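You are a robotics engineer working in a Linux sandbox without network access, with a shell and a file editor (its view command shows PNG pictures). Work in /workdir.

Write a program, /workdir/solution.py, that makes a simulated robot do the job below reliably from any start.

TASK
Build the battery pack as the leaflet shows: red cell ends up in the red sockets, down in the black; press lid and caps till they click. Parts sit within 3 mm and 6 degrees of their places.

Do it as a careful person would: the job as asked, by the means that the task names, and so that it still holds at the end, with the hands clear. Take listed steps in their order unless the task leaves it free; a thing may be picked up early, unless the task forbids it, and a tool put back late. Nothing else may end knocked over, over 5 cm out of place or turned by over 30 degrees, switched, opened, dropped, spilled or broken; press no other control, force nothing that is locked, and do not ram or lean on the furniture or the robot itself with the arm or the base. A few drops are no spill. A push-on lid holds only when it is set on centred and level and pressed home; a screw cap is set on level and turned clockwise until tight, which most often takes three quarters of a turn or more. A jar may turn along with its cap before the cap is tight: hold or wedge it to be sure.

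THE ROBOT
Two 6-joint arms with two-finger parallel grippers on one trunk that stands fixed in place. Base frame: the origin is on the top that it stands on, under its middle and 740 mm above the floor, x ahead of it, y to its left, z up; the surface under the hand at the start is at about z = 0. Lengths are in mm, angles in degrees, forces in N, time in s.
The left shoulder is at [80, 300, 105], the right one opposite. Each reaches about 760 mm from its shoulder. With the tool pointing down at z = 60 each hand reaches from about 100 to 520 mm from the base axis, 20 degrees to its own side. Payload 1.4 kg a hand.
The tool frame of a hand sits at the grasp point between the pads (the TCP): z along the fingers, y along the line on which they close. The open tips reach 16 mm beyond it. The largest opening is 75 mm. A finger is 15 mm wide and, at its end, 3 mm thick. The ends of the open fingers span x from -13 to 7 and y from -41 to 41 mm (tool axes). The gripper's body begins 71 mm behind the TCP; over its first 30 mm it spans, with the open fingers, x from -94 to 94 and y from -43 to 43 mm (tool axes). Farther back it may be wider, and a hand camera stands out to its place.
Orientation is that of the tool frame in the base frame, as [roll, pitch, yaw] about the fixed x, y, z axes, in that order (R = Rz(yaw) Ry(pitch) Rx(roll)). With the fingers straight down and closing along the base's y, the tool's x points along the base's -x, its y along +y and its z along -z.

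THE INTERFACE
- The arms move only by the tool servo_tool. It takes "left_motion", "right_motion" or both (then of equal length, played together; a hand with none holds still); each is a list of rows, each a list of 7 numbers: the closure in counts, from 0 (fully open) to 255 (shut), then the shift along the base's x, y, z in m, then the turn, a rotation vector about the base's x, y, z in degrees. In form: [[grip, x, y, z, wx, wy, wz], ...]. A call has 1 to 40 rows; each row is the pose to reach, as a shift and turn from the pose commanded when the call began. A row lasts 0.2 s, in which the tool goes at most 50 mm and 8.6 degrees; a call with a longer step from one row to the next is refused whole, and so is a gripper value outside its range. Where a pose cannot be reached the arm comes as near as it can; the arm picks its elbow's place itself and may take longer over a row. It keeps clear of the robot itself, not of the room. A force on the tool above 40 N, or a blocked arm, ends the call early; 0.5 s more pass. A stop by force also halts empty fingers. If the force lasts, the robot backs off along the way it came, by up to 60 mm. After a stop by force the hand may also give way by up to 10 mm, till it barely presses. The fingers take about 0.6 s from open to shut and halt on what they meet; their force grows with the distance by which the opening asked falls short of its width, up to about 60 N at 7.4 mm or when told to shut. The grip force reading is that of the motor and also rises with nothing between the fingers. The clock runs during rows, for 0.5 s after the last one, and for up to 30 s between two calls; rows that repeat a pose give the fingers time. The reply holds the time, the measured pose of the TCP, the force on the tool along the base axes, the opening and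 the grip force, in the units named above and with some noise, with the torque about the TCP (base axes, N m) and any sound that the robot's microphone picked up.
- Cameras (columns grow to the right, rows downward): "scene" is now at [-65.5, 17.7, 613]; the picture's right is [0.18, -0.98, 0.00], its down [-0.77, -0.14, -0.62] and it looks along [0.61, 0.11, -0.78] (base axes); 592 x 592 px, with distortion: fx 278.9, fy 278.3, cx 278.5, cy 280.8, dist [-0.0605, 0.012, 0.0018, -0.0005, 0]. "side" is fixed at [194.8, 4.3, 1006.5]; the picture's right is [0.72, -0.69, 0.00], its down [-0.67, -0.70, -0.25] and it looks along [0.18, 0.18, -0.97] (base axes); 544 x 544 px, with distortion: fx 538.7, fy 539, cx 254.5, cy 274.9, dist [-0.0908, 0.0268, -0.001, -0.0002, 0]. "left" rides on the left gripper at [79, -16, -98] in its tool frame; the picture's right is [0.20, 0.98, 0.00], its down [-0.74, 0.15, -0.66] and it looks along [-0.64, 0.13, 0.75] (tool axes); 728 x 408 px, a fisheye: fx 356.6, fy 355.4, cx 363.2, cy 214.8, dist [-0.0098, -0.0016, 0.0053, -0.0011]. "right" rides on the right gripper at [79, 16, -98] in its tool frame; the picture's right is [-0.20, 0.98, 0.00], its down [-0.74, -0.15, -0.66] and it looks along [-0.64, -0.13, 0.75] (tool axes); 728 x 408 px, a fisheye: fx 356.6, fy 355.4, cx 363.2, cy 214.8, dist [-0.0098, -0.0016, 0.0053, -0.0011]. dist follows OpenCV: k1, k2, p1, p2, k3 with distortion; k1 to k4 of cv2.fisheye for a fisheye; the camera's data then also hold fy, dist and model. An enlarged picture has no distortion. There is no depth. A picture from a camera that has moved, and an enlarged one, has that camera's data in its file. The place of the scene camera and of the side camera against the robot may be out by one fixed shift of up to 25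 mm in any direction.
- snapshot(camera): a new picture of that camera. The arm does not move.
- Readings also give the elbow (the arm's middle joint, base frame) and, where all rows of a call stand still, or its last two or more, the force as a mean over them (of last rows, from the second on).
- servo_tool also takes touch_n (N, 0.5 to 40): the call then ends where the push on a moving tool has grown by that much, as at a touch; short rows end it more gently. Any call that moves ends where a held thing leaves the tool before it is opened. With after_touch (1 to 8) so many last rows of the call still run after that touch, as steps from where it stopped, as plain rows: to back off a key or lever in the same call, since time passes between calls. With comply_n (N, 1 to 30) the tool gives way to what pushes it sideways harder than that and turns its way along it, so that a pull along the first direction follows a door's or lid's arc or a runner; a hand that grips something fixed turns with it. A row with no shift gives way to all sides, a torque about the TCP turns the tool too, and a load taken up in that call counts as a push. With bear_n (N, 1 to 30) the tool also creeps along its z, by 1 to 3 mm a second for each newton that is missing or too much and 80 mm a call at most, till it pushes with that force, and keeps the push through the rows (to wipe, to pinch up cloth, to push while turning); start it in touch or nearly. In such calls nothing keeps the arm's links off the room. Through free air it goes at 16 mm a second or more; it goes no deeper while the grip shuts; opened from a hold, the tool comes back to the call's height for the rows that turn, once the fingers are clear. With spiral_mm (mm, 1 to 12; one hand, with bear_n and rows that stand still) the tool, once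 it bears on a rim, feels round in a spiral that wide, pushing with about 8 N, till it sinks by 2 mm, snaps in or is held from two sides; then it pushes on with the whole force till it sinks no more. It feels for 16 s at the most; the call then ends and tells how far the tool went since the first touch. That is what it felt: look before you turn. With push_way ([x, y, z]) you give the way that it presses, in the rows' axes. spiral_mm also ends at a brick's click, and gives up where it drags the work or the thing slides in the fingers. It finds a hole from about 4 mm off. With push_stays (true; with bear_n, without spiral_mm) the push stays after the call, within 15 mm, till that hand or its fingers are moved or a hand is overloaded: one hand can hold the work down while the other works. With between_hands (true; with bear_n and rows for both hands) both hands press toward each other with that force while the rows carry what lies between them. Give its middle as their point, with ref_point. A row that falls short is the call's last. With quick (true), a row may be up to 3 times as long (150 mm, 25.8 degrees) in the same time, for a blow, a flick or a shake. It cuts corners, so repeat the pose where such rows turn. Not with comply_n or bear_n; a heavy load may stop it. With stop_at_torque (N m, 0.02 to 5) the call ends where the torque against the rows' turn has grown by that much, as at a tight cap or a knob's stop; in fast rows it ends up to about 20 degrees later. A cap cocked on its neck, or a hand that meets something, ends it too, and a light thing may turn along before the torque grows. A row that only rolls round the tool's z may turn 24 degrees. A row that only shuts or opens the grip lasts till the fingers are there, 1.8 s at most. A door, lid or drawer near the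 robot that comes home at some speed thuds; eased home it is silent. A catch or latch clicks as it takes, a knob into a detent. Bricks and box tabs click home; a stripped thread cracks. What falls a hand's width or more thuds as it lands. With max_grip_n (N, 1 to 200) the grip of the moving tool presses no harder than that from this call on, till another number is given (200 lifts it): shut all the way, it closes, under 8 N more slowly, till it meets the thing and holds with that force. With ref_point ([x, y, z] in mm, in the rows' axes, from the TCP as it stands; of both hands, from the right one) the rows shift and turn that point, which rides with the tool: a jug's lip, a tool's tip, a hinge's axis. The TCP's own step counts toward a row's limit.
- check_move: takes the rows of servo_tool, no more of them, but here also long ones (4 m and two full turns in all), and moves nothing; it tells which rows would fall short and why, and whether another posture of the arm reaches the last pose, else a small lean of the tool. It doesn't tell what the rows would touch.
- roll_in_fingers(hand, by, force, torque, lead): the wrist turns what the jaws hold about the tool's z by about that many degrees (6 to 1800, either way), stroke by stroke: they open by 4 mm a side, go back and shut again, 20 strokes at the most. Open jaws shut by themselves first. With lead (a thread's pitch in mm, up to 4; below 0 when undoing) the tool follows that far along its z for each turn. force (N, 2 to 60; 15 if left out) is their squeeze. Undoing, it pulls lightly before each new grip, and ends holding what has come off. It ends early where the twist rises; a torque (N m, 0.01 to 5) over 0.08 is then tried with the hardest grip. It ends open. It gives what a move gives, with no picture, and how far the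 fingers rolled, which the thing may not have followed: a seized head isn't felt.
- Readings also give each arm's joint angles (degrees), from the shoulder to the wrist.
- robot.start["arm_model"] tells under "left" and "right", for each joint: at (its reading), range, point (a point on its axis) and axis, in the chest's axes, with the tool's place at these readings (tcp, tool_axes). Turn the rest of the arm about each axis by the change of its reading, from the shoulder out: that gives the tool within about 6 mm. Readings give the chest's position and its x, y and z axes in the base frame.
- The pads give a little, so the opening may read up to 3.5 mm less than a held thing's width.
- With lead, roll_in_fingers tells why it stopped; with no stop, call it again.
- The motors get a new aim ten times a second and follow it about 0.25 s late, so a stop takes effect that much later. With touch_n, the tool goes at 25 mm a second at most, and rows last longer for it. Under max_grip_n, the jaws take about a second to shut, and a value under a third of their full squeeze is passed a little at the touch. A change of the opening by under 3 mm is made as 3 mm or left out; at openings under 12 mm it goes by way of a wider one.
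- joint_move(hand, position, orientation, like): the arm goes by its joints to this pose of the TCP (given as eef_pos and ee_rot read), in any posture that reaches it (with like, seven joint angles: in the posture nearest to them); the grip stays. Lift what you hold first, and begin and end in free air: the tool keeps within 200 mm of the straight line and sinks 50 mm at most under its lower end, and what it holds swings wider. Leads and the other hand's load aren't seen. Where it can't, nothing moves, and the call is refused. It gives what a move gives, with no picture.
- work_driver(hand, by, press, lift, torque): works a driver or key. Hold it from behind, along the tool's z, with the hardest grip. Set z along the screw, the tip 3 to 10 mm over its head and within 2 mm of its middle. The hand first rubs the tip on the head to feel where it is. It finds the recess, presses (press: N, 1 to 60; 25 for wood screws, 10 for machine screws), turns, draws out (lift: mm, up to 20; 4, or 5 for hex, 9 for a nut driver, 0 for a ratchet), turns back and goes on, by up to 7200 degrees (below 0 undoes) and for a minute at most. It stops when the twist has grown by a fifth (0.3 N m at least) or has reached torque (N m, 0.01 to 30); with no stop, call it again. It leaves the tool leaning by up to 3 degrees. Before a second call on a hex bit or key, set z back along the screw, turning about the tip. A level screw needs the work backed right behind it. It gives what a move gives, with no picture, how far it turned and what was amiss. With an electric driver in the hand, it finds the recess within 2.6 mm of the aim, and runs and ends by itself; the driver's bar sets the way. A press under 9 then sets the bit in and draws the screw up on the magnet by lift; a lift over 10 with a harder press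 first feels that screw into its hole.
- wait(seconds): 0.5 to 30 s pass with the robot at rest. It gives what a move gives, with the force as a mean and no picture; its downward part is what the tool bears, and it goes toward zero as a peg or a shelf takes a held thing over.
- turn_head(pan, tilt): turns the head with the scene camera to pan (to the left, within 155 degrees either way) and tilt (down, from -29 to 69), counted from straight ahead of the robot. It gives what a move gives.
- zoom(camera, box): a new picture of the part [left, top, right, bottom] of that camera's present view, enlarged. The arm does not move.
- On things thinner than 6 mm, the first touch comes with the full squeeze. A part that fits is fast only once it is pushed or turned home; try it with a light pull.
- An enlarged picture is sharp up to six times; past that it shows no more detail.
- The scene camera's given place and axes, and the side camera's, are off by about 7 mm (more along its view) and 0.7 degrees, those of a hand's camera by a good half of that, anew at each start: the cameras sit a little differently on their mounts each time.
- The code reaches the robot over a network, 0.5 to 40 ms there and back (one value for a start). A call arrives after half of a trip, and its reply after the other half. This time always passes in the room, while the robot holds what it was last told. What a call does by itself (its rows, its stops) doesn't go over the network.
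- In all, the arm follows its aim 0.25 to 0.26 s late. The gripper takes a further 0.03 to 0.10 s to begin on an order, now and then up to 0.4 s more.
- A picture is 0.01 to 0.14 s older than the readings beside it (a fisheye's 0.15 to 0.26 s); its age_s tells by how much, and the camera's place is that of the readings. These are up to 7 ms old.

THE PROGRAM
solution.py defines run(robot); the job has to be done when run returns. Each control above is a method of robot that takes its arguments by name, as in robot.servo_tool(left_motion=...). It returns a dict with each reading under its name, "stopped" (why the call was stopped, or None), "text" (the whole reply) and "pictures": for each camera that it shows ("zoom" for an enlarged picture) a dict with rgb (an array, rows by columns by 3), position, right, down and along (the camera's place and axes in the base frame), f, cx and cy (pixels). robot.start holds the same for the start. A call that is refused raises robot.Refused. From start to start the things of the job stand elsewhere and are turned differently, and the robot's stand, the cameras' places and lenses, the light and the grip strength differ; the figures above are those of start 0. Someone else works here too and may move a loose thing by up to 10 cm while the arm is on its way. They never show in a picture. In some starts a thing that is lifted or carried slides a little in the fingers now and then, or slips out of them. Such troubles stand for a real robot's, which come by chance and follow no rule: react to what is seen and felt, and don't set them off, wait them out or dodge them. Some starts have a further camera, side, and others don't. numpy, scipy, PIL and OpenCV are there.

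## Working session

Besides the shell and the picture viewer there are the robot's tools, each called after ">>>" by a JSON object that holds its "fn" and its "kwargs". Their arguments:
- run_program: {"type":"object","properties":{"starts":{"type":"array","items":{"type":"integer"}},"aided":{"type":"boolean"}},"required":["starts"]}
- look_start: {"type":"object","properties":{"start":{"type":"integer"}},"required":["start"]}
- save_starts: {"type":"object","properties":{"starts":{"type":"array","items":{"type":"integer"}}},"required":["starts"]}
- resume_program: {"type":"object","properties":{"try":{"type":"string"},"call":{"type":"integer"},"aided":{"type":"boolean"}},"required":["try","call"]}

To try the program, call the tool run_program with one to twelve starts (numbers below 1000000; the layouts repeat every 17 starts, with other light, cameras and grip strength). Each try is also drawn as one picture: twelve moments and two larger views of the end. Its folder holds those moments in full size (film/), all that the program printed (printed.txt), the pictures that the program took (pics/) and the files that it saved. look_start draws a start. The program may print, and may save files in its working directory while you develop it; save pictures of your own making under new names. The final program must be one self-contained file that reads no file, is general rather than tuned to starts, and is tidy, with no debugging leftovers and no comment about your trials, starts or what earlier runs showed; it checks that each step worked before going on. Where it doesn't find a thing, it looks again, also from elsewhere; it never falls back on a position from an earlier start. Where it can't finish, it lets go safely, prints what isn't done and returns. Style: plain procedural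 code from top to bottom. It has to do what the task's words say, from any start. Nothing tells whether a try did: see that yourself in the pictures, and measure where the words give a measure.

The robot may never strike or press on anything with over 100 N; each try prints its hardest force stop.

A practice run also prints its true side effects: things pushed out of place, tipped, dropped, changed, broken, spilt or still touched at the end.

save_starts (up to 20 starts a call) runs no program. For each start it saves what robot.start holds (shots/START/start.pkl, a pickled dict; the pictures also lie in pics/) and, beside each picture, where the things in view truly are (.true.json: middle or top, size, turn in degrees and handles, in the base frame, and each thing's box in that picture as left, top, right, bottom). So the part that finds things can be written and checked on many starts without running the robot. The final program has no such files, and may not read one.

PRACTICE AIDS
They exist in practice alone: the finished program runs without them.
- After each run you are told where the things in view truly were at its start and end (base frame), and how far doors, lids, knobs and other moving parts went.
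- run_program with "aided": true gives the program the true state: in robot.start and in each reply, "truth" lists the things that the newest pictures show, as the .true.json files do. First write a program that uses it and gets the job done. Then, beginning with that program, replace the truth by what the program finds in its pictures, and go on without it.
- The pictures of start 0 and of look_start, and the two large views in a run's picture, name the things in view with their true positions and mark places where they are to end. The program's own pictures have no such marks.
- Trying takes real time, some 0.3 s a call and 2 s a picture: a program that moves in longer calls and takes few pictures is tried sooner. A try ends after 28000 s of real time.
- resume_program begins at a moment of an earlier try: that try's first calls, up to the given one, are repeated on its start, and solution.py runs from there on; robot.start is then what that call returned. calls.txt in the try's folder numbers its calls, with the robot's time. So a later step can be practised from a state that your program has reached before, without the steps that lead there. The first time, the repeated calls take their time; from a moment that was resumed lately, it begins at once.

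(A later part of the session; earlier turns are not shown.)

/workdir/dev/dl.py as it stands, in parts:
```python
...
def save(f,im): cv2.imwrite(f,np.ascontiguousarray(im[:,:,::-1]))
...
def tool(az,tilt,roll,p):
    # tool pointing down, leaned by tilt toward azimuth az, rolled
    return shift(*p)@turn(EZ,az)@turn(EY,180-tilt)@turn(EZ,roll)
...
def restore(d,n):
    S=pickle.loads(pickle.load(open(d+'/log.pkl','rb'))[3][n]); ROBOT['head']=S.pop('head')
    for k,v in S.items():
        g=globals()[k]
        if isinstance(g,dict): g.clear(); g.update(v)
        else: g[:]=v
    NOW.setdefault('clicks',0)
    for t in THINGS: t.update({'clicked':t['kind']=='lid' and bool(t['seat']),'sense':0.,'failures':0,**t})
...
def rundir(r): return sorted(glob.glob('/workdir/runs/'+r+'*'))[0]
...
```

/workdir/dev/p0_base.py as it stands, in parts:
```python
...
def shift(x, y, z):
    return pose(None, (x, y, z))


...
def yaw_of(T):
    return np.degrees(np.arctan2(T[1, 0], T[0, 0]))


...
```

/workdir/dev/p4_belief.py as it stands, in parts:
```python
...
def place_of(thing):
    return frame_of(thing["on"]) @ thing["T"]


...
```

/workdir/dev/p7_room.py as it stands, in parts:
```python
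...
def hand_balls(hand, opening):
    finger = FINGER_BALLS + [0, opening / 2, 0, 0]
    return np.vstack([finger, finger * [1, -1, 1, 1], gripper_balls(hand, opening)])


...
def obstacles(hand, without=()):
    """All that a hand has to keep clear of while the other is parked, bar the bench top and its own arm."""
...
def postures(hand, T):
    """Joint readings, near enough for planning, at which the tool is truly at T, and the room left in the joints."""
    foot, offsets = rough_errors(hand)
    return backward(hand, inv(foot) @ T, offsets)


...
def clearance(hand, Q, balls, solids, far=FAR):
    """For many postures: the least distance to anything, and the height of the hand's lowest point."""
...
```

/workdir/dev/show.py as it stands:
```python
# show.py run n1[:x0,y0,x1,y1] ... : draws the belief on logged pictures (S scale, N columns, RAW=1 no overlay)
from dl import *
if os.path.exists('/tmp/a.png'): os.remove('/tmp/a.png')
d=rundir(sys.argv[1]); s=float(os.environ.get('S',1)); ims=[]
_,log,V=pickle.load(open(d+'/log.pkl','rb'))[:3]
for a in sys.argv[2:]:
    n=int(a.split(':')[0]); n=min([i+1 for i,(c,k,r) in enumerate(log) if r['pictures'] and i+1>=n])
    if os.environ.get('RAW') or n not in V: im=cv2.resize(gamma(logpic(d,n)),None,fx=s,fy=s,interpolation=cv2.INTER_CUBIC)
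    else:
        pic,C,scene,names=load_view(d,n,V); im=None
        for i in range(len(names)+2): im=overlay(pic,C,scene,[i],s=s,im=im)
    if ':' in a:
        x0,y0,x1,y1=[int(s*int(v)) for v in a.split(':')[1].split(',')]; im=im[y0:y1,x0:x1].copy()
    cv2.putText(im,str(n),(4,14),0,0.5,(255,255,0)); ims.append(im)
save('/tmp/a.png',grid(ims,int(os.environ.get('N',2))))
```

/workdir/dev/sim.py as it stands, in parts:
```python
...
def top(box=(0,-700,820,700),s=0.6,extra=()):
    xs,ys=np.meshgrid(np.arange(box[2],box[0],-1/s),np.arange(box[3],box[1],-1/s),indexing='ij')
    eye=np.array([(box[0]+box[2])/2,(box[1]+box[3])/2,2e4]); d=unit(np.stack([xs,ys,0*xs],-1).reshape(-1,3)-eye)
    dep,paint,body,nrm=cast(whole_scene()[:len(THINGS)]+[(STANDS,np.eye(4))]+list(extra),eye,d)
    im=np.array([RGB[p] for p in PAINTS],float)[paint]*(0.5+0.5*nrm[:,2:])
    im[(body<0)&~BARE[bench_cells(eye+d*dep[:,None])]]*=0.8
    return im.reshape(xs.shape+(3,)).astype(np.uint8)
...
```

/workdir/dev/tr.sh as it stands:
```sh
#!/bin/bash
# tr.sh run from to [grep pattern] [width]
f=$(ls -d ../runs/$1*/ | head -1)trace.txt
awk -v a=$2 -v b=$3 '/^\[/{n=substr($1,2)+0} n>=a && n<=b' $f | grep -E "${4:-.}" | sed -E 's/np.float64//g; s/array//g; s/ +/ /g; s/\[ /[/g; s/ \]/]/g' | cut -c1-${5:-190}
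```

```bash
cd /workdir/dev; python show.py 024_start54 676 687 692 688; cp /tmp/a.png /tmp/b.png; ./tr.sh 024_start55 672 695 "before|lower|not |sight (red|black)|MOVE|TRUTH .+" 200
```

```text
[672] sight red_cap share 0.97 count 54 surprise 1 spread 1.8 [1.57 -0.17 0.05 -0.13 -0.42 0.]
[672] sight black_cap share 0.95 count 46 surprise 2 spread 2.3 [1.66 1.48 -0.34 0.76 -0.22 0.]
[672] before touching red_cap
 TRUTH red_cap err [1.7 -1. 0.1] true [216.0, -91.0, 9.0] tilt 89
[676] MOVE right red_cap right [229.53 -86.71 19.17] -> red cap at (-107, -18) [434.6 116.44 36.76] tilt 29 60 grasp [-11.41 -0.06 8.6]
[680] sight red_cap share 0.38 count 21 surprise 1 spread 1.6 [-0.32 0.15 0.19 0.04 -0.82 -0.]
[680] sight red_cap share 0.38 count 21 surprise 1 spread 1.6 [-0.32 0.15 0.19 0.04 -0.82 -0.]
[680] not ready high red_cap
 TRUTH red_cap err [0.5 0.8 -0.8] true [424.0, 92.0, 73.0] tilt 1
[681] MOVE right red_cap right [431.41 95.46 72.03] -> red cap at (-107, -18) [434.62 116.4 36.77] tilt 60 60 grasp [-11.39 -0.06 8.6]
[683] sight red_cap share 0.32 count 28 surprise 0 spread 4.6 [-0.31 0.06 0.31 0.74 -1.72 -0.]
[683] sight red_cap share 0.32 count 28 surprise 0 spread 4.6 [-0.31 0.06 0.31 0.74 -1.72 -0.]
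[683] not ready high red_cap
 TRUTH red_cap err [0.9 1.2 -0.7] true [424.0, 92.0, 75.0] tilt 1
[684] MOVE right red_cap right [431.51 95.78 74.29] -> red cap at (-107, -18) [434.63 116.37 36.77] tilt 60 60 grasp [-11.46 -0.06 8.53]
[686] sight red_cap share 0.43 count 25 surprise 0 spread 6.3 [-0.23 -0.07 0.12 1.57 -0.71 -0.]
[691] sight red_cap share 0.22 count 28 surprise 0 spread 2.1 [-0.13 0.13 0.2 -0.15 -0.66 0.]
[691] sight red_cap share 0.22 count 28 surprise 0 spread 2.1 [-0.13 0.13 0.2 -0.15 -0.66 0.]
[692] not placed red_cap
 TRUTH red_cap err [0.8 1.6 0.5] true [426.0, 112.0, 52.0] tilt 2
[694] MOVE right red_cap right [428.99 96.6 73.65] -> None [225.01 -90.01 9.05] tilt 60 30 grasp [-11.19 0.24 8.5]
```

View /tmp/b.png

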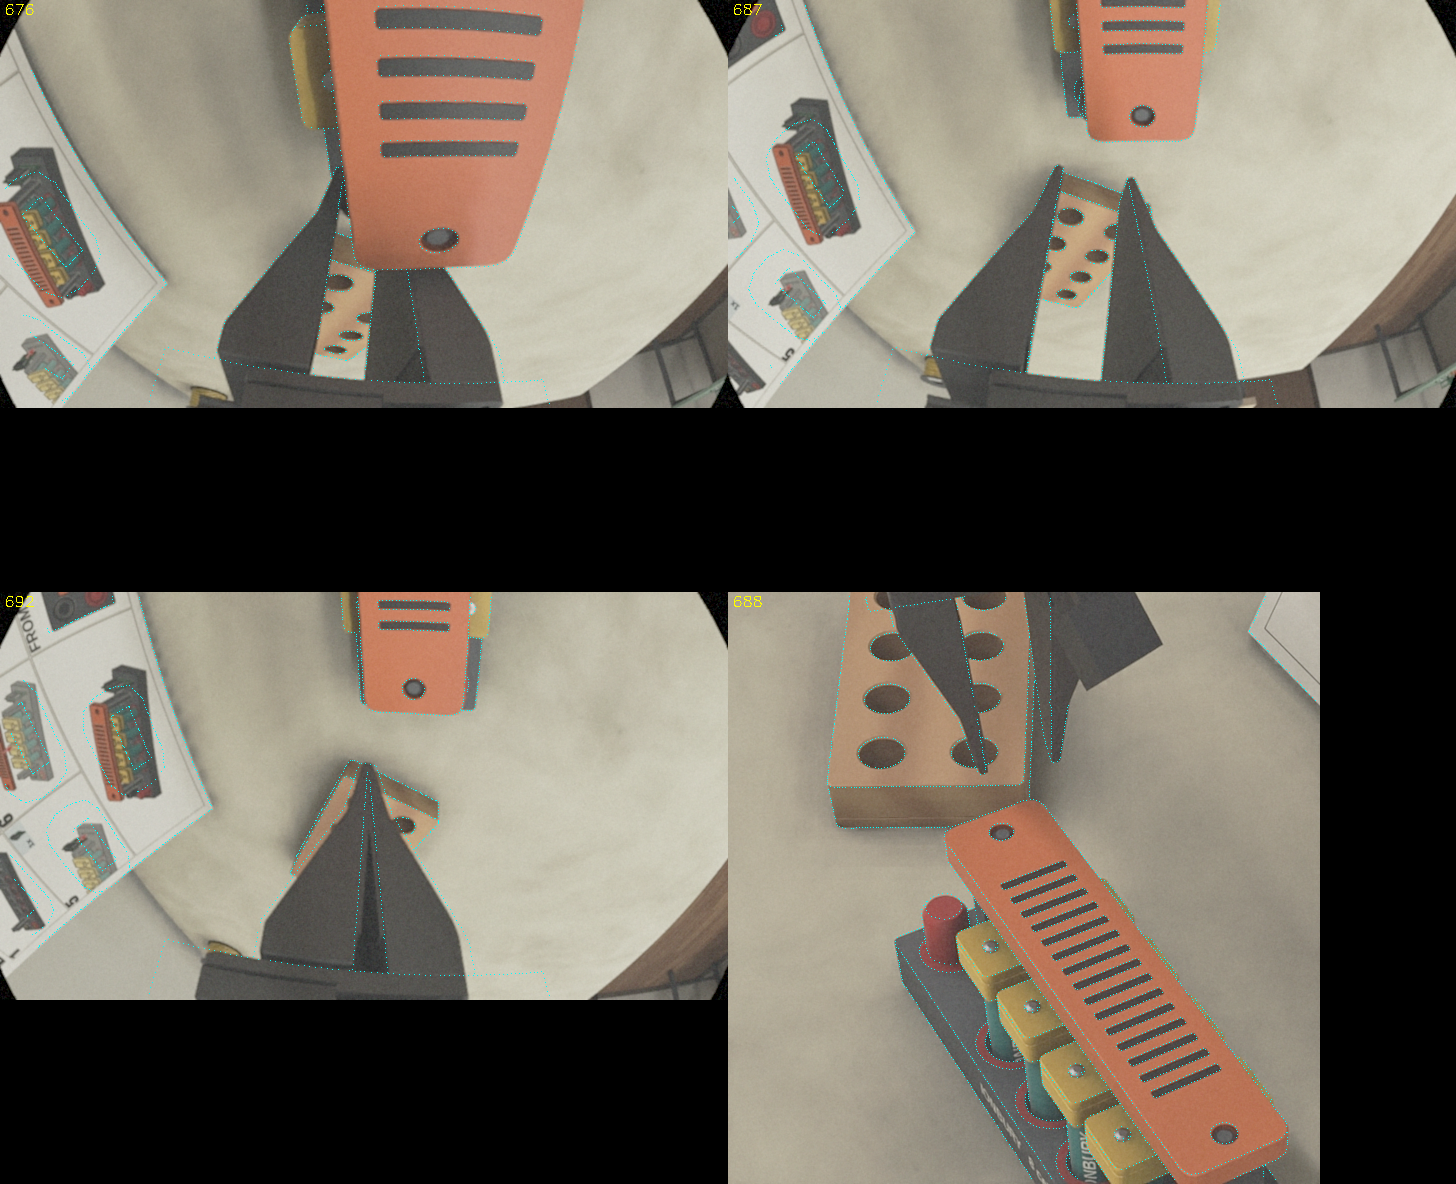

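```bash
cd /workdir/dev; S=2 N=3 python show.py 024_start55 680:230,80,480,300 683:230,80,480,300 686:230,80,480,300 691:230,80,480,300 835:230,80,480,300 838:230,80,480,300; ./tr.sh 024_start55 676 692 "" 200 | grep -v drive | cut -c1-150; ./tr.sh 024_start55 828 840 "" 200 | grep -v drive | cut -c1-150
```

```text
[676] plan red_cap rounds 1 moves 1 cost 2.6 [0.0, 2.6]
[676] MOVE right red_cap right [229.53 -86.71 19.17] -> red cap at (-107, -18) [434.6 116.44 36.76] tilt 29 60 grasp [-11.41 -0.06 8.6]
[676] route right attempts 9 faults 2 ends [9.01 25.03]
[680] picture right None [5.06 0.07 0.24]
[680] fingers ('share 0.55 count 102 surprise 9', ([-0.74, -0.14, 0.28, -0.01, -0.05, -0.06]))
[680] sight holder share 0.57 count 264 surprise 1 spread 2.1 [-1. 0.3 0.3 -0.01 0.02 0.19]
[680] sight rack share 0.90 count 33 surprise 1 spread 2.3 [0.48 -0.99 -0.12 0.29 -0.01 -0.04]
[680] sight bridge share 0.27 count 16 surprise 1 spread 1.3 [0.24 -0.25 -0.3 -0. -0.14 0.02]
[680] absent? bridge 0.78
[680] again red_cap 0.38 1 ((0.3), ([-0.32, 0.19, 0.26, -0.2 , -1.23, -0.]))
[680] sight red_cap share 0.38 count 21 surprise 1 spread 1.6 [-0.32 0.15 0.19 0.04 -0.82 -0.]
[680] absent? red_cap 0.34
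[680] again red_cap 0.38 1 ((0.3), ([-0.32, 0.19, 0.26, -0.2 , -1.23, -0.]))
[680] sight red_cap share 0.38 count 21 surprise 1 spread 1.6 [-0.32 0.15 0.19 0.04 -0.82 -0.]
[680] absent? red_cap 0.34
[680] not ready high red_cap
 TRUTH red_cap err [0.5 0.8 -0.8] true [424.0, 92.0, 73.0] tilt 1
[681] plan red_cap rounds 1 moves 1 cost 2.6 [0.0, 2.6]
[681] MOVE right red_cap right [431.41 95.46 72.03] -> red cap at (-107, -18) [434.62 116.4 36.77] tilt 60 60 grasp [-11.39 -0.06 8.6]
[681] route right attempts 0 faults 2 ends [24.44 25.04]
[683] picture right None [5.05 0.07 0.25]
[683] fingers ('share 0.56 count 93 surprise 8', ([-0.72, -0.1 , 0.29, -0.04, -0.04, -0.05]))
[683] sight holder share 0.64 count 271 surprise 2 spread 1.1 [-0.5 -0.19 0.3 -0.07 -0.03 0.12]
[683] sight rack share 0.95 count 32 surprise 3 spread 2.1 [0.73 -1.1 -0.24 0.2 -0.02 0.03]
[683] sight bridge share 0.37 count 15 surprise 1 spread 1.2 [-0.11 -0.19 -0.29 -0.06 -0.04 0.03]
[683] absent? bridge 0.75
[683] again red_cap 0.32 0 ((0.37), ([-0.13, 0.05, 0.31, 0.62, -1.94, 0.]))
[683] sight red_cap share 0.32 count 28 surprise 0 spread 4.6 [-0.31 0.06 0.31 0.74 -1.72 -0.]
[683] absent? red_cap 0.35
[683] again red_cap 0.32 0 ((0.37), ([-0.13, 0.05, 0.31, 0.62, -1.94, 0.]))
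[683] sight red_cap share 0.32 count 28 surprise 0 spread 4.6 [-0.31 0.06 0.31 0.74 -1.72 -0.]
[683] absent? red_cap 0.35
[683] not ready high red_cap
 TRUTH red_cap err [0.9 1.2 -0.7] true [424.0, 92.0, 75.0] tilt 1
[684] plan red_cap rounds 1 moves 1 cost 2.6 [0.0, 2.6]
[684] MOVE right red_cap right [431.51 95.78 74.29] -> red cap at (-107, -18) [434.63 116.37 36.77] tilt 60 60 grasp [-11.46 -0.06 8.53]
[684] route right attempts 0 faults 1 ends [24.23 25.04]
[686] picture right None [5.04 0.08 0.26]
[686] fingers ('share 0.51 count 96 surprise 8', ([-0.73, -0.09, 0.28, -0.04, -0.05, -0.05]))
[686] sight holder share 0.64 count 262 surprise 1 spread 0.8 [-0.33 0.02 -0.08 -0.01 0. 0.08]
[686] sight rack share 0.93 count 32 surprise 2 spread 2.1 [0.63 -0.73 -0.29 0.24 -0.05 0.06]
[686] sight bridge share 0.38 count 17 surprise 1 spread 1.2 [-0.11 -0. -0.38 0.04 -0.23 -0.]
[686] absent? bridge 0.72
[686] again red_cap 0.43 0 ((0.37), ([0.02, -0.11, 0.22, 1.89, -1.35, -0.]))
[686] sight red_cap share 0.43 count 25 surprise 0 spread 6.3 [-0.23 -0.07 0.12 1.57 -0.71 -0.]
[691] picture right None [5.04 0.08 0.26]
[691] fingers ('share 0.43 count 134 surprise 7', ([-0.62, -0.01, 0.26, -0.1 , 0.01, -0.04]))
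[691] sight holder share 0.56 count 236 surprise 5 spread 1.0 [-0.72 0.47 -0.72 -0.13 -0.08 0.11]
[691] sight stand share 0.71 count 193 surprise 2 spread 0.7 [0.23 -0.12 -0.21 -0.08 -0.11 -0.24]
[691] sight rack share 0.89 count 19 surprise 7 spread 2.0 [0.18 -0.48 0.93 0.11 -0.57 0.03]
[691] sight bridge share 0.48 count 23 surprise 5 spread 1.0 [0.55 -0.55 -0.4 -0.21 -0.13 0.08]
[691] again red_cap 0.22 0 ((0.28), ([-0.26, 0.2 , 0.18, -0.4 , -0.61, 0.]))
[691] sight red_cap share 0.22 count 28 surprise 0 spread 2.1 [-0.13 0.13 0.2 -0.15 -0.66 0.]
[691] absent? red_cap 0.27
[691] again red_cap 0.22 0 ((0.28), ([-0.26, 0.2 , 0.18, -0.4 , -0.61, 0.]))
[691] sight red_cap share 0.22 count 28 surprise 0 spread 2.1 [-0.13 0.13 0.2 -0.15 -0.66 0.]
[691] absent? red_cap 0.27
[692] picture scene [98.66 226.24 198.66 326.24] [5.14 0.06 0.23]
[692] sight holder share 0.68 count 352 surprise 0 spread 1.0 [-0.11 -0.02 0.01 -0. 0. 0.]
[692] sight stand share 0.79 count 108 surprise 1 spread 2.8 [-0.21 -0.57 -0.34 -0.03 0.09 -0.05]
[692] sight bridge share 0.76 count 69 surprise 1 spread 3.3 [-0.93 2.1 2.34 0.12 0.18 -0.18]
[692] sight bridge 2 share 0.71 count 70 surprise 1 spread 3.3 [-0.87 1.55 1.71 0.14 0.17 -0.11]
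[692] not placed red_cap
 TRUTH red_cap err [0.8 1.6 0.5] true [426.0, 112.0, 52.0] tilt 2
[830] route left attempts 1 faults 0 ends [60. 8.99]
[834] picture left None [4.97 0.01 0.2]
[834] fingers ('share 0.86 count 276 surprise 0', ([-0.14, 0.02, 0.05, 0.01, -0.03, 0.]))
[834] sight bridge share 0.83 count 24 surprise 2 spread 1.5 [0.54 -0.89 0.09 -0.02 -0.02 0.07]
[834] sight stand share 0.76 count 148 surprise 1 spread 1.6 [0.14 -0.04 -0.31 -0.1 0.14 -0.07]
[835] picture scene [102.03 241.53 202.03 341.53] [5.14 0.06 0.23]
[835] sight holder share 0.64 count 360 surprise 0 spread 1.0 [0.02 -0.09 -0.04 -0. 0.01 -0.]
[835] sight stand share 0.80 count 172 surprise 1 spread 2.8 [0.14 -1.55 -1.77 -0.12 0.05 0.01]
[835] sight bridge share 0.78 count 65 surprise 1 spread 3.3 [-0.56 1.29 1.46 0.05 0.19 -0.18]
[835] sight bridge 2 share 0.69 count 46 surprise 0 spread 3.3 [-0.08 0.22 0.23 -0.01 0.08 0.03]
[835] again black_cap 0.29 1 ((0.23), ([14. , -8.96, -2.5 , 4.53, -0.93, 0.]))
[835] sight black_cap share 0.29 count 32 surprise 1 spread 7.9 [-3.26 1.12 -1.96 0.23 -0.03 -0.]
[835] absent? black_cap 1.0
[835] not seen or not workable black_cap True 0 0.01745290931838917 0.0012276770348155534
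 TRUTH 
[835] plan black_cap rounds 8 moves 1 cost 6.7 [5.4, 1.3]
[835] MOVE left black_cap None [397.7 114.41 38.13] -> black cap at (-107, 18) [399.54 114.96 36.75] tilt 5 20 grasp [3.42 0. 12.4]
[835] route left attempts 0 faults 1 ends [8.28 8.99]
[837] picture left None [4.98 0.01 0.2]
[837] fingers ('share 0.86 count 277 surprise 0', ([-0.14, 0.02, 0.06, 0.01, -0.03, 0.]))
[837] sight bridge share 0.89 count 27 surprise 2 spread 1.0 [0.52 -0.22 0.73 0.05 0.07 -0.07]
[837] sight stand share 0.76 count 146 surprise 2 spread 1.4 [-0.01 0.07 -0.68 -0.03 0.26 -0.2]
[838] picture scene [102.03 241.53 202.03 341.53] [5.14 0.06 0.23]
[838] sight holder share 0.63 count 358 surprise 0 spread 1.0 [0.02 -0.14 -0.1 0.01 0. -0.]
[838] sight stand share 0.81 count 171 surprise 1 spread 2.8 [0.14 -1.47 -1.67 -0.13 0.07 0.02]
[838] sight bridge share 0.81 count 67 surprise 0 spread 3.3 [-0.5 1.16 1.29 0.06 0.1 -0.15]
[838] sight bridge 2 share 0.69 count 47 surprise 0 spread 3.3 [-0.16 0.31 0.34 -0.01 0.09 0.04]
[838] again black_cap 0.29 1 ((0.24), ([14.41, -9.24, -2.17, 3.86, -0.72, -0.]))
[838] sight black_cap share 0.29 count 25 surprise 1 spread 7.9 [-0.64 0.01 -0.12 0.25 0.11 -0.]
[838] absent? black_cap 1.0
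[838] not seen or not workable black_cap True 0 0.007596286318315185 0.0013579067368396994
 TRUTH 
[838] forget black_cap [397.7 114.41 38.13]
[838] route left attempts 1 faults 2 ends [9.24 60.]
```

View /tmp/a.png

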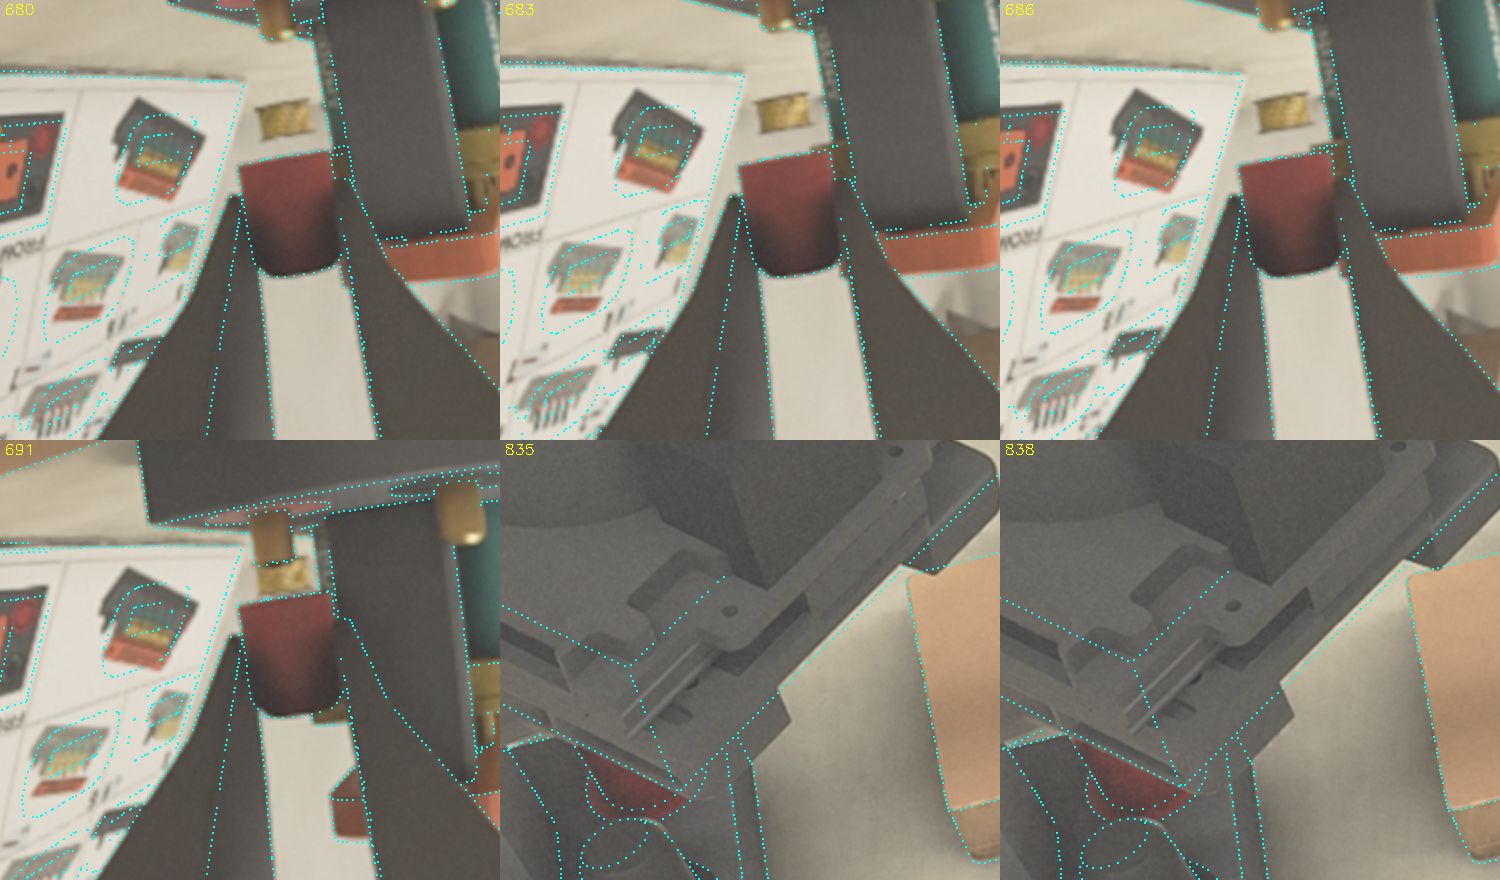

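```bash
cd /workdir/dev; ./tr.sh 024_start55 700 832 "before|lower|not |MOVE|TRUTH .+|after|pressing|(sight|again) black" 170 | awk '!/sight black_cap share 0.[89]/' | head -70
```

```text
[709] before lowering red_cap [1.08 0.76 0.73 0.54 0.72 6.89]
 TRUTH red_cap err [1.1 -1.2 0.] true [217.0, -91.0, 13.0] tilt 91
[710] lower -2.0 left 0.0 [-3.2 -4.1 4.4]
[714] after release red_cap True 2.2 1.5
 TRUTH red_cap err [1.4 -2. -0.1] true [215.0, -87.0, 9.0] tilt 89
[714] MOVE right red_cap None [224.16 -87.95 8.93] -> red cap at (-107, -18) [435.31 114.99 36.77] tilt 29 60 grasp [-10.83 0. 9.25]
[720] before touching red_cap
 TRUTH red_cap err [0.8 -1.8 -0.4] true [215.0, -87.0, 9.0] tilt 89
[726] MOVE right red_cap right [222.36 -88.29 20.26] -> red cap at (-107, -18) [435.53 114.97 36.78] tilt 28 60 grasp [-10.66 -0.01 9.81]
[735] not placed red_cap
 TRUTH red_cap err [1. 1.2 -0.3] true [428.0, 112.0, 53.0] tilt 2
[737] MOVE right red_cap right [428.19 93.87 73.26] -> red cap at (-107, -18) [435.52 114.97 36.77] tilt 60 60 grasp [-10.24 -0.04 9.53]
[753] before lowering red_cap [0.88 0.27 0.25 0.65 0.81 4.06]
 TRUTH red_cap err [0.4 0.3 -0.3] true [427.0, 114.0, 49.0] tilt 1
[754] lower 3.0 left 4.3 [-4.2 -3.1 1.]
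[755] lower -1.5 left 0.4 [0.4 -0.1 0.3]
[759] after release red_cap True 0.9 0.9
 TRUTH red_cap err [0.2 1.3 0.4] true [427.0, 113.0, 37.0] tilt 0
[759] MOVE press red_cap
[771] before touching red_cap
 TRUTH red_cap err [0.2 0.7 0.5] true [427.0, 113.0, 37.0] tilt 0
[778] pressing 12 [-2.2 1.7 7.9] [-0.76 0.11 -1.48] 0
[779] pressing 20 [2.7 0.6 14.8] [-0.75 0.64 -2.7] 0
[780] pressing 28 [-1.1 0.8 17.4] [-1.42 0.7 -3.83] 1
[783] MOVE right black_cap None [335.29 -116.86 8.68] -> black cap at (-107, 18) [399.56 115.04 36.79] tilt 39 50 grasp [9.58 0. 11.03]
[793] before touching black_cap
[798] MOVE right black_cap right [333.56 -115.57 19.66] -> black cap at (-107, 18) [399.52 114.93 36.76] tilt 139 50 grasp [9.28 0.04 10.33]
[818] before lowering black_cap [0.62 0.41 0.76 0.66 0.85 0.66]
[819] lower 3.0 left 4.6 [1. 4.6 -1.1]
[820] lower -1.5 left 1.5 [-0.3 -1.1 1.5]
[824] again black_cap 0.74 37 ((0.83), ([1.77, 0.73, 1.98, 12.74, -10.85, -0.]))
[824] after release black_cap True 2.1 15.2
[825] sight black_cap share 0.67 count 27 surprise 2 spread 8.1 [-9.62 -6.97 -8.06 -0.53 -1.04 -0.]
[825] after release black_cap True 1.4 15.6
[826] after release black_cap True 2.4 16.3
[826] MOVE left black_cap None [397.68 114.41 38.13] -> black cap at (-107, 18) [399.53 114.97 36.75] tilt 5 20 grasp [3.42 0. 12.4]
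```

```bash
cd /workdir/dev; ./tr.sh 024_start55 812 826 "" 170 | grep -vE "sight (bri|sta|rack|lid)"; S=2 N=3 python show.py 024_start55 816:230,40,480,300 824:230,20,480,280 826:230,20,480,280 ; cp /tmp/a.png /tmp/b.png; RAW=1 S=2 N=3 python show.py 024_start55 816:230,40,480,300 824:230,20,480,280 825:170,170,420,430; python - <<E
import cv2,numpy as np
cv2.imwrite('/tmp/c.png',np.vstack([cv2.imread('/tmp/b.png'),cv2.imread('/tmp/a.png')]))
E
```

```text
[812] drive right rows 3 off [-0. 0.06 -0.12] [0.65 -0.64 1.79] F [-0.8 -4.7 -0.2] w 17.1 
[813] picture right None [5.05 0.07 0.24]
[813] fingers ('share 0.53 count 255 surprise 1', ([-0.13, -0.09, 0.04, 0.02, -0.03, -0.14]))
[813] sight holder share 0.82 count 207 surprise 1 spread 0.7 [0.27 0.28 -0.27 0.02 -0.04 0.02]
[814] picture scene [99.86 238.07 199.86 338.07] [5.14 0.06 0.23]
[814] sight red_cap share 0.90 count 15 surprise 4 spread 8.2 [2.05 -6.16 -7.59 0.11 0.07 -0.]
[815] drive right rows 3 off [0.03 0.08 -0.06] [0.79 0.31 0.64] F [-1.2 -5. 0.5] w 17.1 
[816] drive right rows 3 off [-0.04 -0.24 0.04] [-0.1 0.55 -0.42] F [0.7 -0.2 1.] w 17.1 
[817] drive right rows 3 off [-0.08 -0.13 0.02] [0.41 -0.16 -0.32] F [-0.1 -2.7 0.8] w 17.1 
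[818] drive right rows 3 off [-0.02 -0.13 -0.05] [0.19 -0.1 -0.64] F [-0.2 -0.7 1.1] w 17.1 
[818] before lowering black_cap [0.62 0.41 0.76 0.66 0.85 0.66]
 TRUTH 
[819] drive right rows 5 off [-0.21 -1.21 0.05] [0.65 -0.74 1.59] F [1. 4.6 -1.1] w 17.1 {'touch_n': 22.0} 
[819] lower 3.0 left 4.6 [1. 4.6 -1.1]
[820] drive right rows 4 off [-0.22 -0.92 0.06] [1. -0.58 2.88] F [-0.3 -1.1 1.5] w 17.1 {'touch_n': 22.0} 
[820] lower -1.5 left 1.5 [-0.3 -1.1 1.5]
[821] drive right rows 1 off [-0.18 -0.21 -0.04] [0.45 0.05 0.62] F [-0.6 -5.6 -0.4] w 17.1 
[822] drive right rows 5 off [-0.24 -0.2 -0.02] [0.65 0.15 0.42] F [-0.6 -4.7 0.1] w 24.2 {'max_grip_n': 30.0} 
[823] drive right rows 6 off [-0.13 0.25 0.29] [-0.39 -0.37 -3.7] F [-0.4 6. -0.4] w 24.2 
[824] picture right None [5.05 0.07 0.24]
[824] fingers ('share 0.85 count 293 surprise 0', ([-0.12, -0.03, 0.05, -0.01, -0.01, -0.02]))
[824] sight holder share 0.87 count 299 surprise 10 spread 1.1 [-0.76 -1.76 0.43 -0.12 -0.02 -0.16]
[824] again black_cap 0.74 37 ((0.83), ([1.77, 0.73, 1.98, 12.74, -10.85, -0.]))
[824] sight black_cap share 0.83 count 36 surprise 15 spread 2.5 [1.77 0.73 1.98 12.74 -10.85 -0.]
[824] after release black_cap True 2.1 15.2
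 TRUTH 
[825] picture scene [101.96 241.54 201.96 341.54] [5.14 0.06 0.23]
[825] sight holder share 0.72 count 128 surprise 1 spread 1.0 [-0.21 0.16 0.03 0.04 -0.02 -0.01]
[825] sight black_cap share 0.67 count 27 surprise 2 spread 8.1 [-9.62 -6.97 -8.06 -0.53 -1.04 -0.]
[825] after release black_cap True 1.4 15.6
 TRUTH 
[826] picture right None [5.05 0.08 0.25]
[826] fingers ('share 0.84 count 292 surprise 0', ([-0.11, -0.03, 0.05, -0.01, -0.01, -0.02]))
[826] sight holder share 0.86 count 291 surprise 2 spread 0.6 [-0.12 -0.34 0.01 -0.06 -0.02 -0.07]
[826] sight black_cap share 0.87 count 32 surprise 3 spread 2.6 [0.67 0.6 0.15 1.36 -0.72 -0.]
[826] after release black_cap True 2.4 16.3
 TRUTH 
[826] plan black_cap rounds 8 moves 1 cost 4.7 [3.4, 1.3]
[826] MOVE left black_cap None [397.68 114.41 38.13] -> black cap at (-107, 18) [399.53 114.97 36.75] tilt 5 20 grasp [3.42 0. 12.4]
```

View /tmp/c.png

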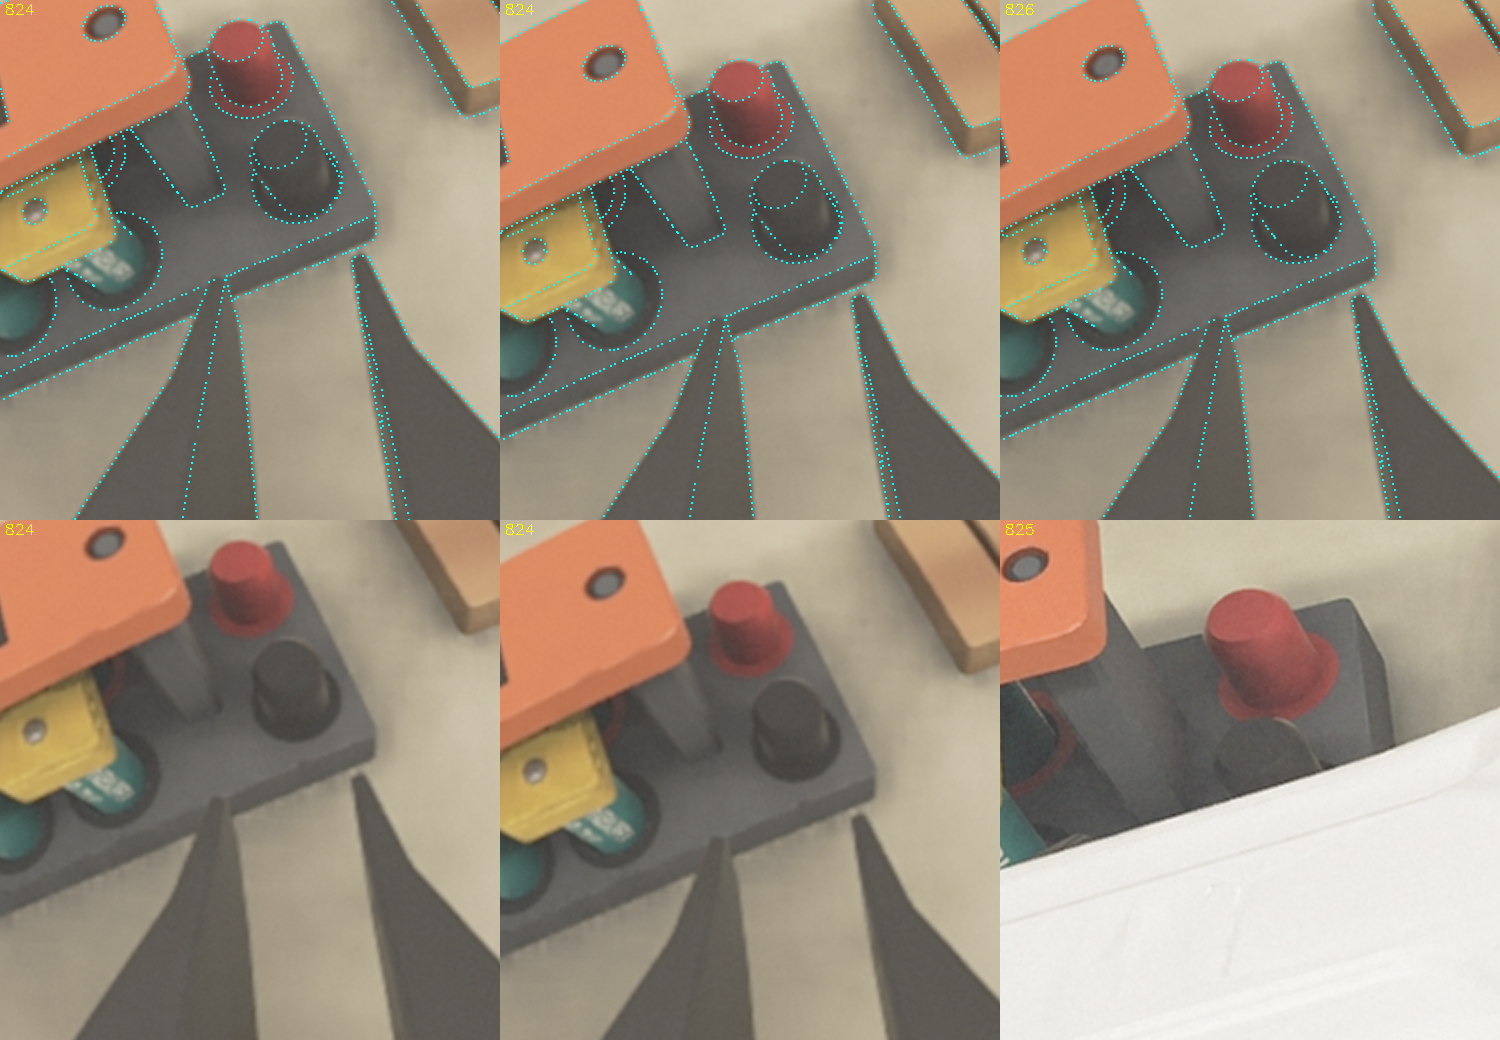

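```bash
cd /workdir/dev; cat sim.py; cat > t21.py <<'E'
from sim import *
restore(rundir('024_start53'),340)
cs=[t for t in THINGS if t['kind']=='cell' and not t['seat']]
for t in cs:
    P=place_of(t); print(t['name'],P[:3,3],P[2,2].round(2))
t=max(cs,key=lambda t:t['T'][0,3]); P=place_of(t)
print(ERROR['left'][6:12])
for z in (23,27,30):
  for tilt in range(50,75,3):
    best=[]
    for az in range(-40,60,3):
      for roll in (0,180):
        T=tool(az,tilt,roll,P[:3,3]+[0,0,z])@shift(0,0,-PAD_END); T=T[None]
        q,room=postures('left',T); r2=postures('left',shift(0,0,30)@T)[1]
        b=hand_balls('left',28); c,h=clearance('left',q,b,obstacles('left',(t['name'],)),30.) if room>-5 else ([-99],[-99])
        best.append((min(room[0],r2[0]+1,c[0]),az,roll,room[0].round(1),r2[0].round(1),np.round(c[0],1),np.round(h[0],1)))
    print(z,tilt,*max(best)[1:])
E
OMP_NUM_THREADS=1 python t21.py
```

```text
# offline layouts
from dl import *
import dl
def state_dir(s):
    ds=[d for d in sorted(glob.glob('/workdir/runs/*_start*')) if int(d.split('/')[-1][:3])>=14 and int(d.split('start')[1])%17==s and os.path.exists(d+'/log.pkl')]
    for d in ds[::-1]:
        L=pickle.load(open(d+'/log.pkl','rb'))
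        if len(L)>3 and L[3] and L[1][0][0]!='none': return d,min(L[3])
def layout(s):
    restore(*state_dir(s))
RGB=dict(table=(235,225,200),grey=(120,120,125),black=(20,20,20),red=(220,40,40),teal=(20,150,160),yellow=(230,200,30),orange=(240,130,20),green=(30,140,60),silver=(190,190,200),gold=(200,170,60),wood=(200,150,90),grip=(70,70,70),white=(255,255,255),ink=(100,100,200),any=(150,120,150))
def top(box=(0,-700,820,700),s=0.6,extra=()):
    xs,ys=np.meshgrid(np.arange(box[2],box[0],-1/s),np.arange(box[3],box[1],-1/s),indexing='ij')
    eye=np.array([(box[0]+box[2])/2,(box[1]+box[3])/2,2e4]); d=unit(np.stack([xs,ys,0*xs],-1).reshape(-1,3)-eye)
    dep,paint,body,nrm=cast(whole_scene()[:len(THINGS)]+[(STANDS,np.eye(4))]+list(extra),eye,d)
    im=np.array([RGB[p] for p in PAINTS],float)[paint]*(0.5+0.5*nrm[:,2:])
    im[(body<0)&~BARE[bench_cells(eye+d*dep[:,None])]]*=0.8
    return im.reshape(xs.shape+(3,)).astype(np.uint8)
if __name__=='__main__':
    ims=[]
    for a in sys.argv[1:]:
        layout(int(a)); im=top(); cv2.putText(im,a,(4,20),0,0.7,(0,0,255),2); ims.append(im)
    save('/tmp/a.png',grid(ims,2))
cell 3 [772.36 368.06  37.1 ] -1.0
[-0.79  0.62  0.82 -3.05 -2.06  1.27]
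23 50 59 180 -72.7 -77.9 -99 -99
23 53 59 180 -67.7 -72.4 -99 -99
23 56 59 180 -62.8 -67.0 -99 -99
23 59 59 180 -58.0 -61.7 -99 -99
23 62 5 0 3.2 -11.3 -3.8 18.7
23 65 -4 0 7.6 3.6 10.2 11.1
23 68 -4 0 11.6 9.0 3.6 3.6
23 71 -1 0 15.1 13.2 -3.7 -3.7
23 74 2 0 17.7 16.2 -11.0 -11.0
27 50 59 180 -73.3 -78.7 -99 -99
27 53 59 180 -68.3 -73.1 -99 -99
27 56 59 180 -63.3 -67.7 -99 -99
27 59 59 180 -58.4 -62.3 -99 -99
27 62 5 0 2.5 -12.1 0.2 22.7
27 65 -1 0 7.9 3.8 4.2 15.1
27 68 -4 0 11.3 8.5 7.6 7.6
27 71 -1 0 14.9 12.9 0.3 0.3
27 74 2 0 17.5 16.0 -7.0 -7.0
30 50 59 180 -73.8 -79.3 -99 -99
30 53 59 180 -68.7 -73.7 -99 -99
30 56 59 180 -63.7 -68.2 -99 -99
30 59 59 180 -58.7 -62.8 -99 -99
30 62 5 0 1.9 -12.8 3.2 25.7
30 65 -1 0 7.6 3.3 4.2 18.1
30 68 -4 0 11.1 8.2 8.9 10.6
30 71 -4 0 14.2 12.1 3.3 3.3
30 74 -1 0 17.1 15.5 -4.0 -4.0
```

```bash
cd /workdir/dev; export OMP_NUM_THREADS=1; python - <<'E'
from sim import *
restore(rundir('024_start52'),457)
save('/tmp/a.png',top(s=0.8))
for t in THINGS:
    if t['kind'] in('holder','stand','board'): print(t['name'],place_of(t)[:3,3],yaw_of(place_of(t)))
E
K=2 H=right python t20.py 024_start52 457 | cut -c1-400
```

```text
holder [372.94  60.76   0.01] -29.48781284330084
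stand [ 436.22 -166.9    -0.58] 90.87376965431376
board [ 265.22 -385.2     6.42] 89.11665011245783
[ 265.22 -385.2     6.42] 648 162
left [ 0.88  0.21  0.13  1.03  1.14 -2.33]
   start ease  | free 
   seat ease  | free w44s-1:15(2),20(1),25(1),30(1)
   stand ease  | free w14s-1:0(3)
   stop w44s-1:-125(2),-120(2),-115(2),-110(1),-105(1),-100(1),-95(1),-90(1),-85(1),-80(1),-75(1),-70(1),-65(1),-60(1),-55(2),-50(2),-45(2),55(2),60(2),65(1),70(1),75(1),80(1),85(1),90(1),95(1),100(1),105(1),110(1),115(1),120(1),125(2),130(2),135(2)
right [ 0.27  0.11  0.04 -1.92 -1.2   1.91]
   start ease  | free w44s-1:65(4),70(2),75(2),80(1),85(1),90(1),95(1),100(1),105(1),110(1),115(2),120(2),125(2),130(3),135(3)
   seat ease  | free 
   stand ease  | free w14s-1:0(1) w44s-1:-60(3),-55(2),-50(2),-45(2),-40(2),-35(1),-30(1),-25(1),-20(1),-15(1),-10(1),-5(1),0(1),5(1),10(1),15(1),20(1),25(1),30(1),35(1),40(2),45(2),50(2),55(2),60(3),65(5)
   stop w44s-1:-125(2),-120(2),-115(1),-110(1),-105(1),-100(1),-95(1),-90(1),-85(1),-80(1),-75(1),-70(1),-65(1),-60(1),-55(2),-50(2),-45(2),55(2),60(2),65(1),70(1),75(1),80(1),85(1),90(1),95(1),100(1),105(1),110(1),115(1),120(1),125(2),130(2),135(2)
0 0 [32. 69. 13. 99.  1. 60.] [-37.6] [-45.9] [-47.3] [-1.9] holder -1.9
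0 -10 [ 30.  71.  13. 103.  -8.  57.] [-51.2] [-59.1] [-62.5] [-6.] holder -6.0
0 -20 [ 27.  73.  13. 106. -16.  53.] [-65.1] [-72.3] [-78.] [-2.6] holder -2.6
0 -30 [ 25.  76.  13. 111. -23.  49.] [-79.] [-85.4] [-93.6] [0.9] holder 0.9
0 -40 [ 23.  79.  13. 116. -30.  44.] [-92.9] [-98.2] [-108.9] [-7.2] holder 5.6
0 -50 [ 22.  82.  13. 122. -36.  37.] [-106.4] [-110.4] [-123.7] [-20.4] stand -3.9
0 -60 [ 21.  86.  13. 130. -41.  30.] [-119.1] [-121.6] [-137.4] [-32.2] stand -10.2
0 60 [51. 46. 66. 55. 59. 71.] [21.2] [18.9] [19.1] [-14.6] bridge -14.6
0 50 [48. 47. 59. 62. 49. 70.] [17.8] [14.9] [15.7] [-19.1] bridge 3 -19.1
0 40 [45. 50. 51. 69. 39. 69.] [13.6] [9.6] [10.9] [-9.9] bridge -9.9
0 30 [42. 55. 39. 78. 29. 67.] [7.6] [-0.1] [1.7] [8.] bridge 8.0
0 20 [39. 67. 13. 93. 19. 65.] [-11.9] [-20.4] [-18.9] [11.9] holder 11.9
0 10 [35. 68. 13. 96. 10. 63.] [-24.5] [-32.9] [-32.7] [1.8] holder 1.8
1 0 [  42.   68.   13.  101.    1. -111.] [-12.7] [-19.2] [-20.6] [3.1] bridge 2 3.1
1 -10 [  45.   55.   40.   84.   10. -107.] [4.2] [-5.2] [-6.2] [-1.6] bridge 2 -1.6
1 -20 [  48.   51.   51.   75.   20. -105.] [12.8] [6.2] [5.7] [-5.6] bridge 2 -5.6
1 -30 [  51.   49.   59.   68.   30. -102.] [15.6] [13.9] [13.1] [-13.7] bridge 4 -13.7
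1 -40 [  54.   49.   64.   63.   40. -101.] [17.5] [17.4] [18.2] [-22.6] bridge -22.6
1 -50 [ 56.  50.  68.  57.  50. -99.] [18.9] [18.9] [20.5] [-26.6] cell 7 -26.6
1 -60 [ 57.  52.  72.  52.  60. -98.] [19.7] [19.6] [21.8] [-42.3] bridge -42.3
1 60 [  25.   78.   13.  135.  -44. -147.] [-101.1] [-106.6] [-119.2] [-4.7] stand 5.7
1 50 [  27.   75.   13.  126.  -39. -138.] [-85.] [-91.6] [-102.2] [1.4] bridge 2 1.4
1 40 [  29.   72.   13.  119.  -33. -130.] [-68.7] [-76.2] [-84.7] [-3.6] bridge 2 -3.6
1 30 [  32.   70.   13.  113.  -25. -124.] [-52.8] [-61.] [-67.4] [-10.6] holder -10.6
1 20 [  35.   69.   13.  108.  -17. -119.] [-37.8] [-46.3] [-50.7] [-9.5] holder -9.5
1 10 [  38.   68.   13.  104.   -9. -114.] [-23.8] [-32.3] [-35.1] [-2.7] holder -2.7
```

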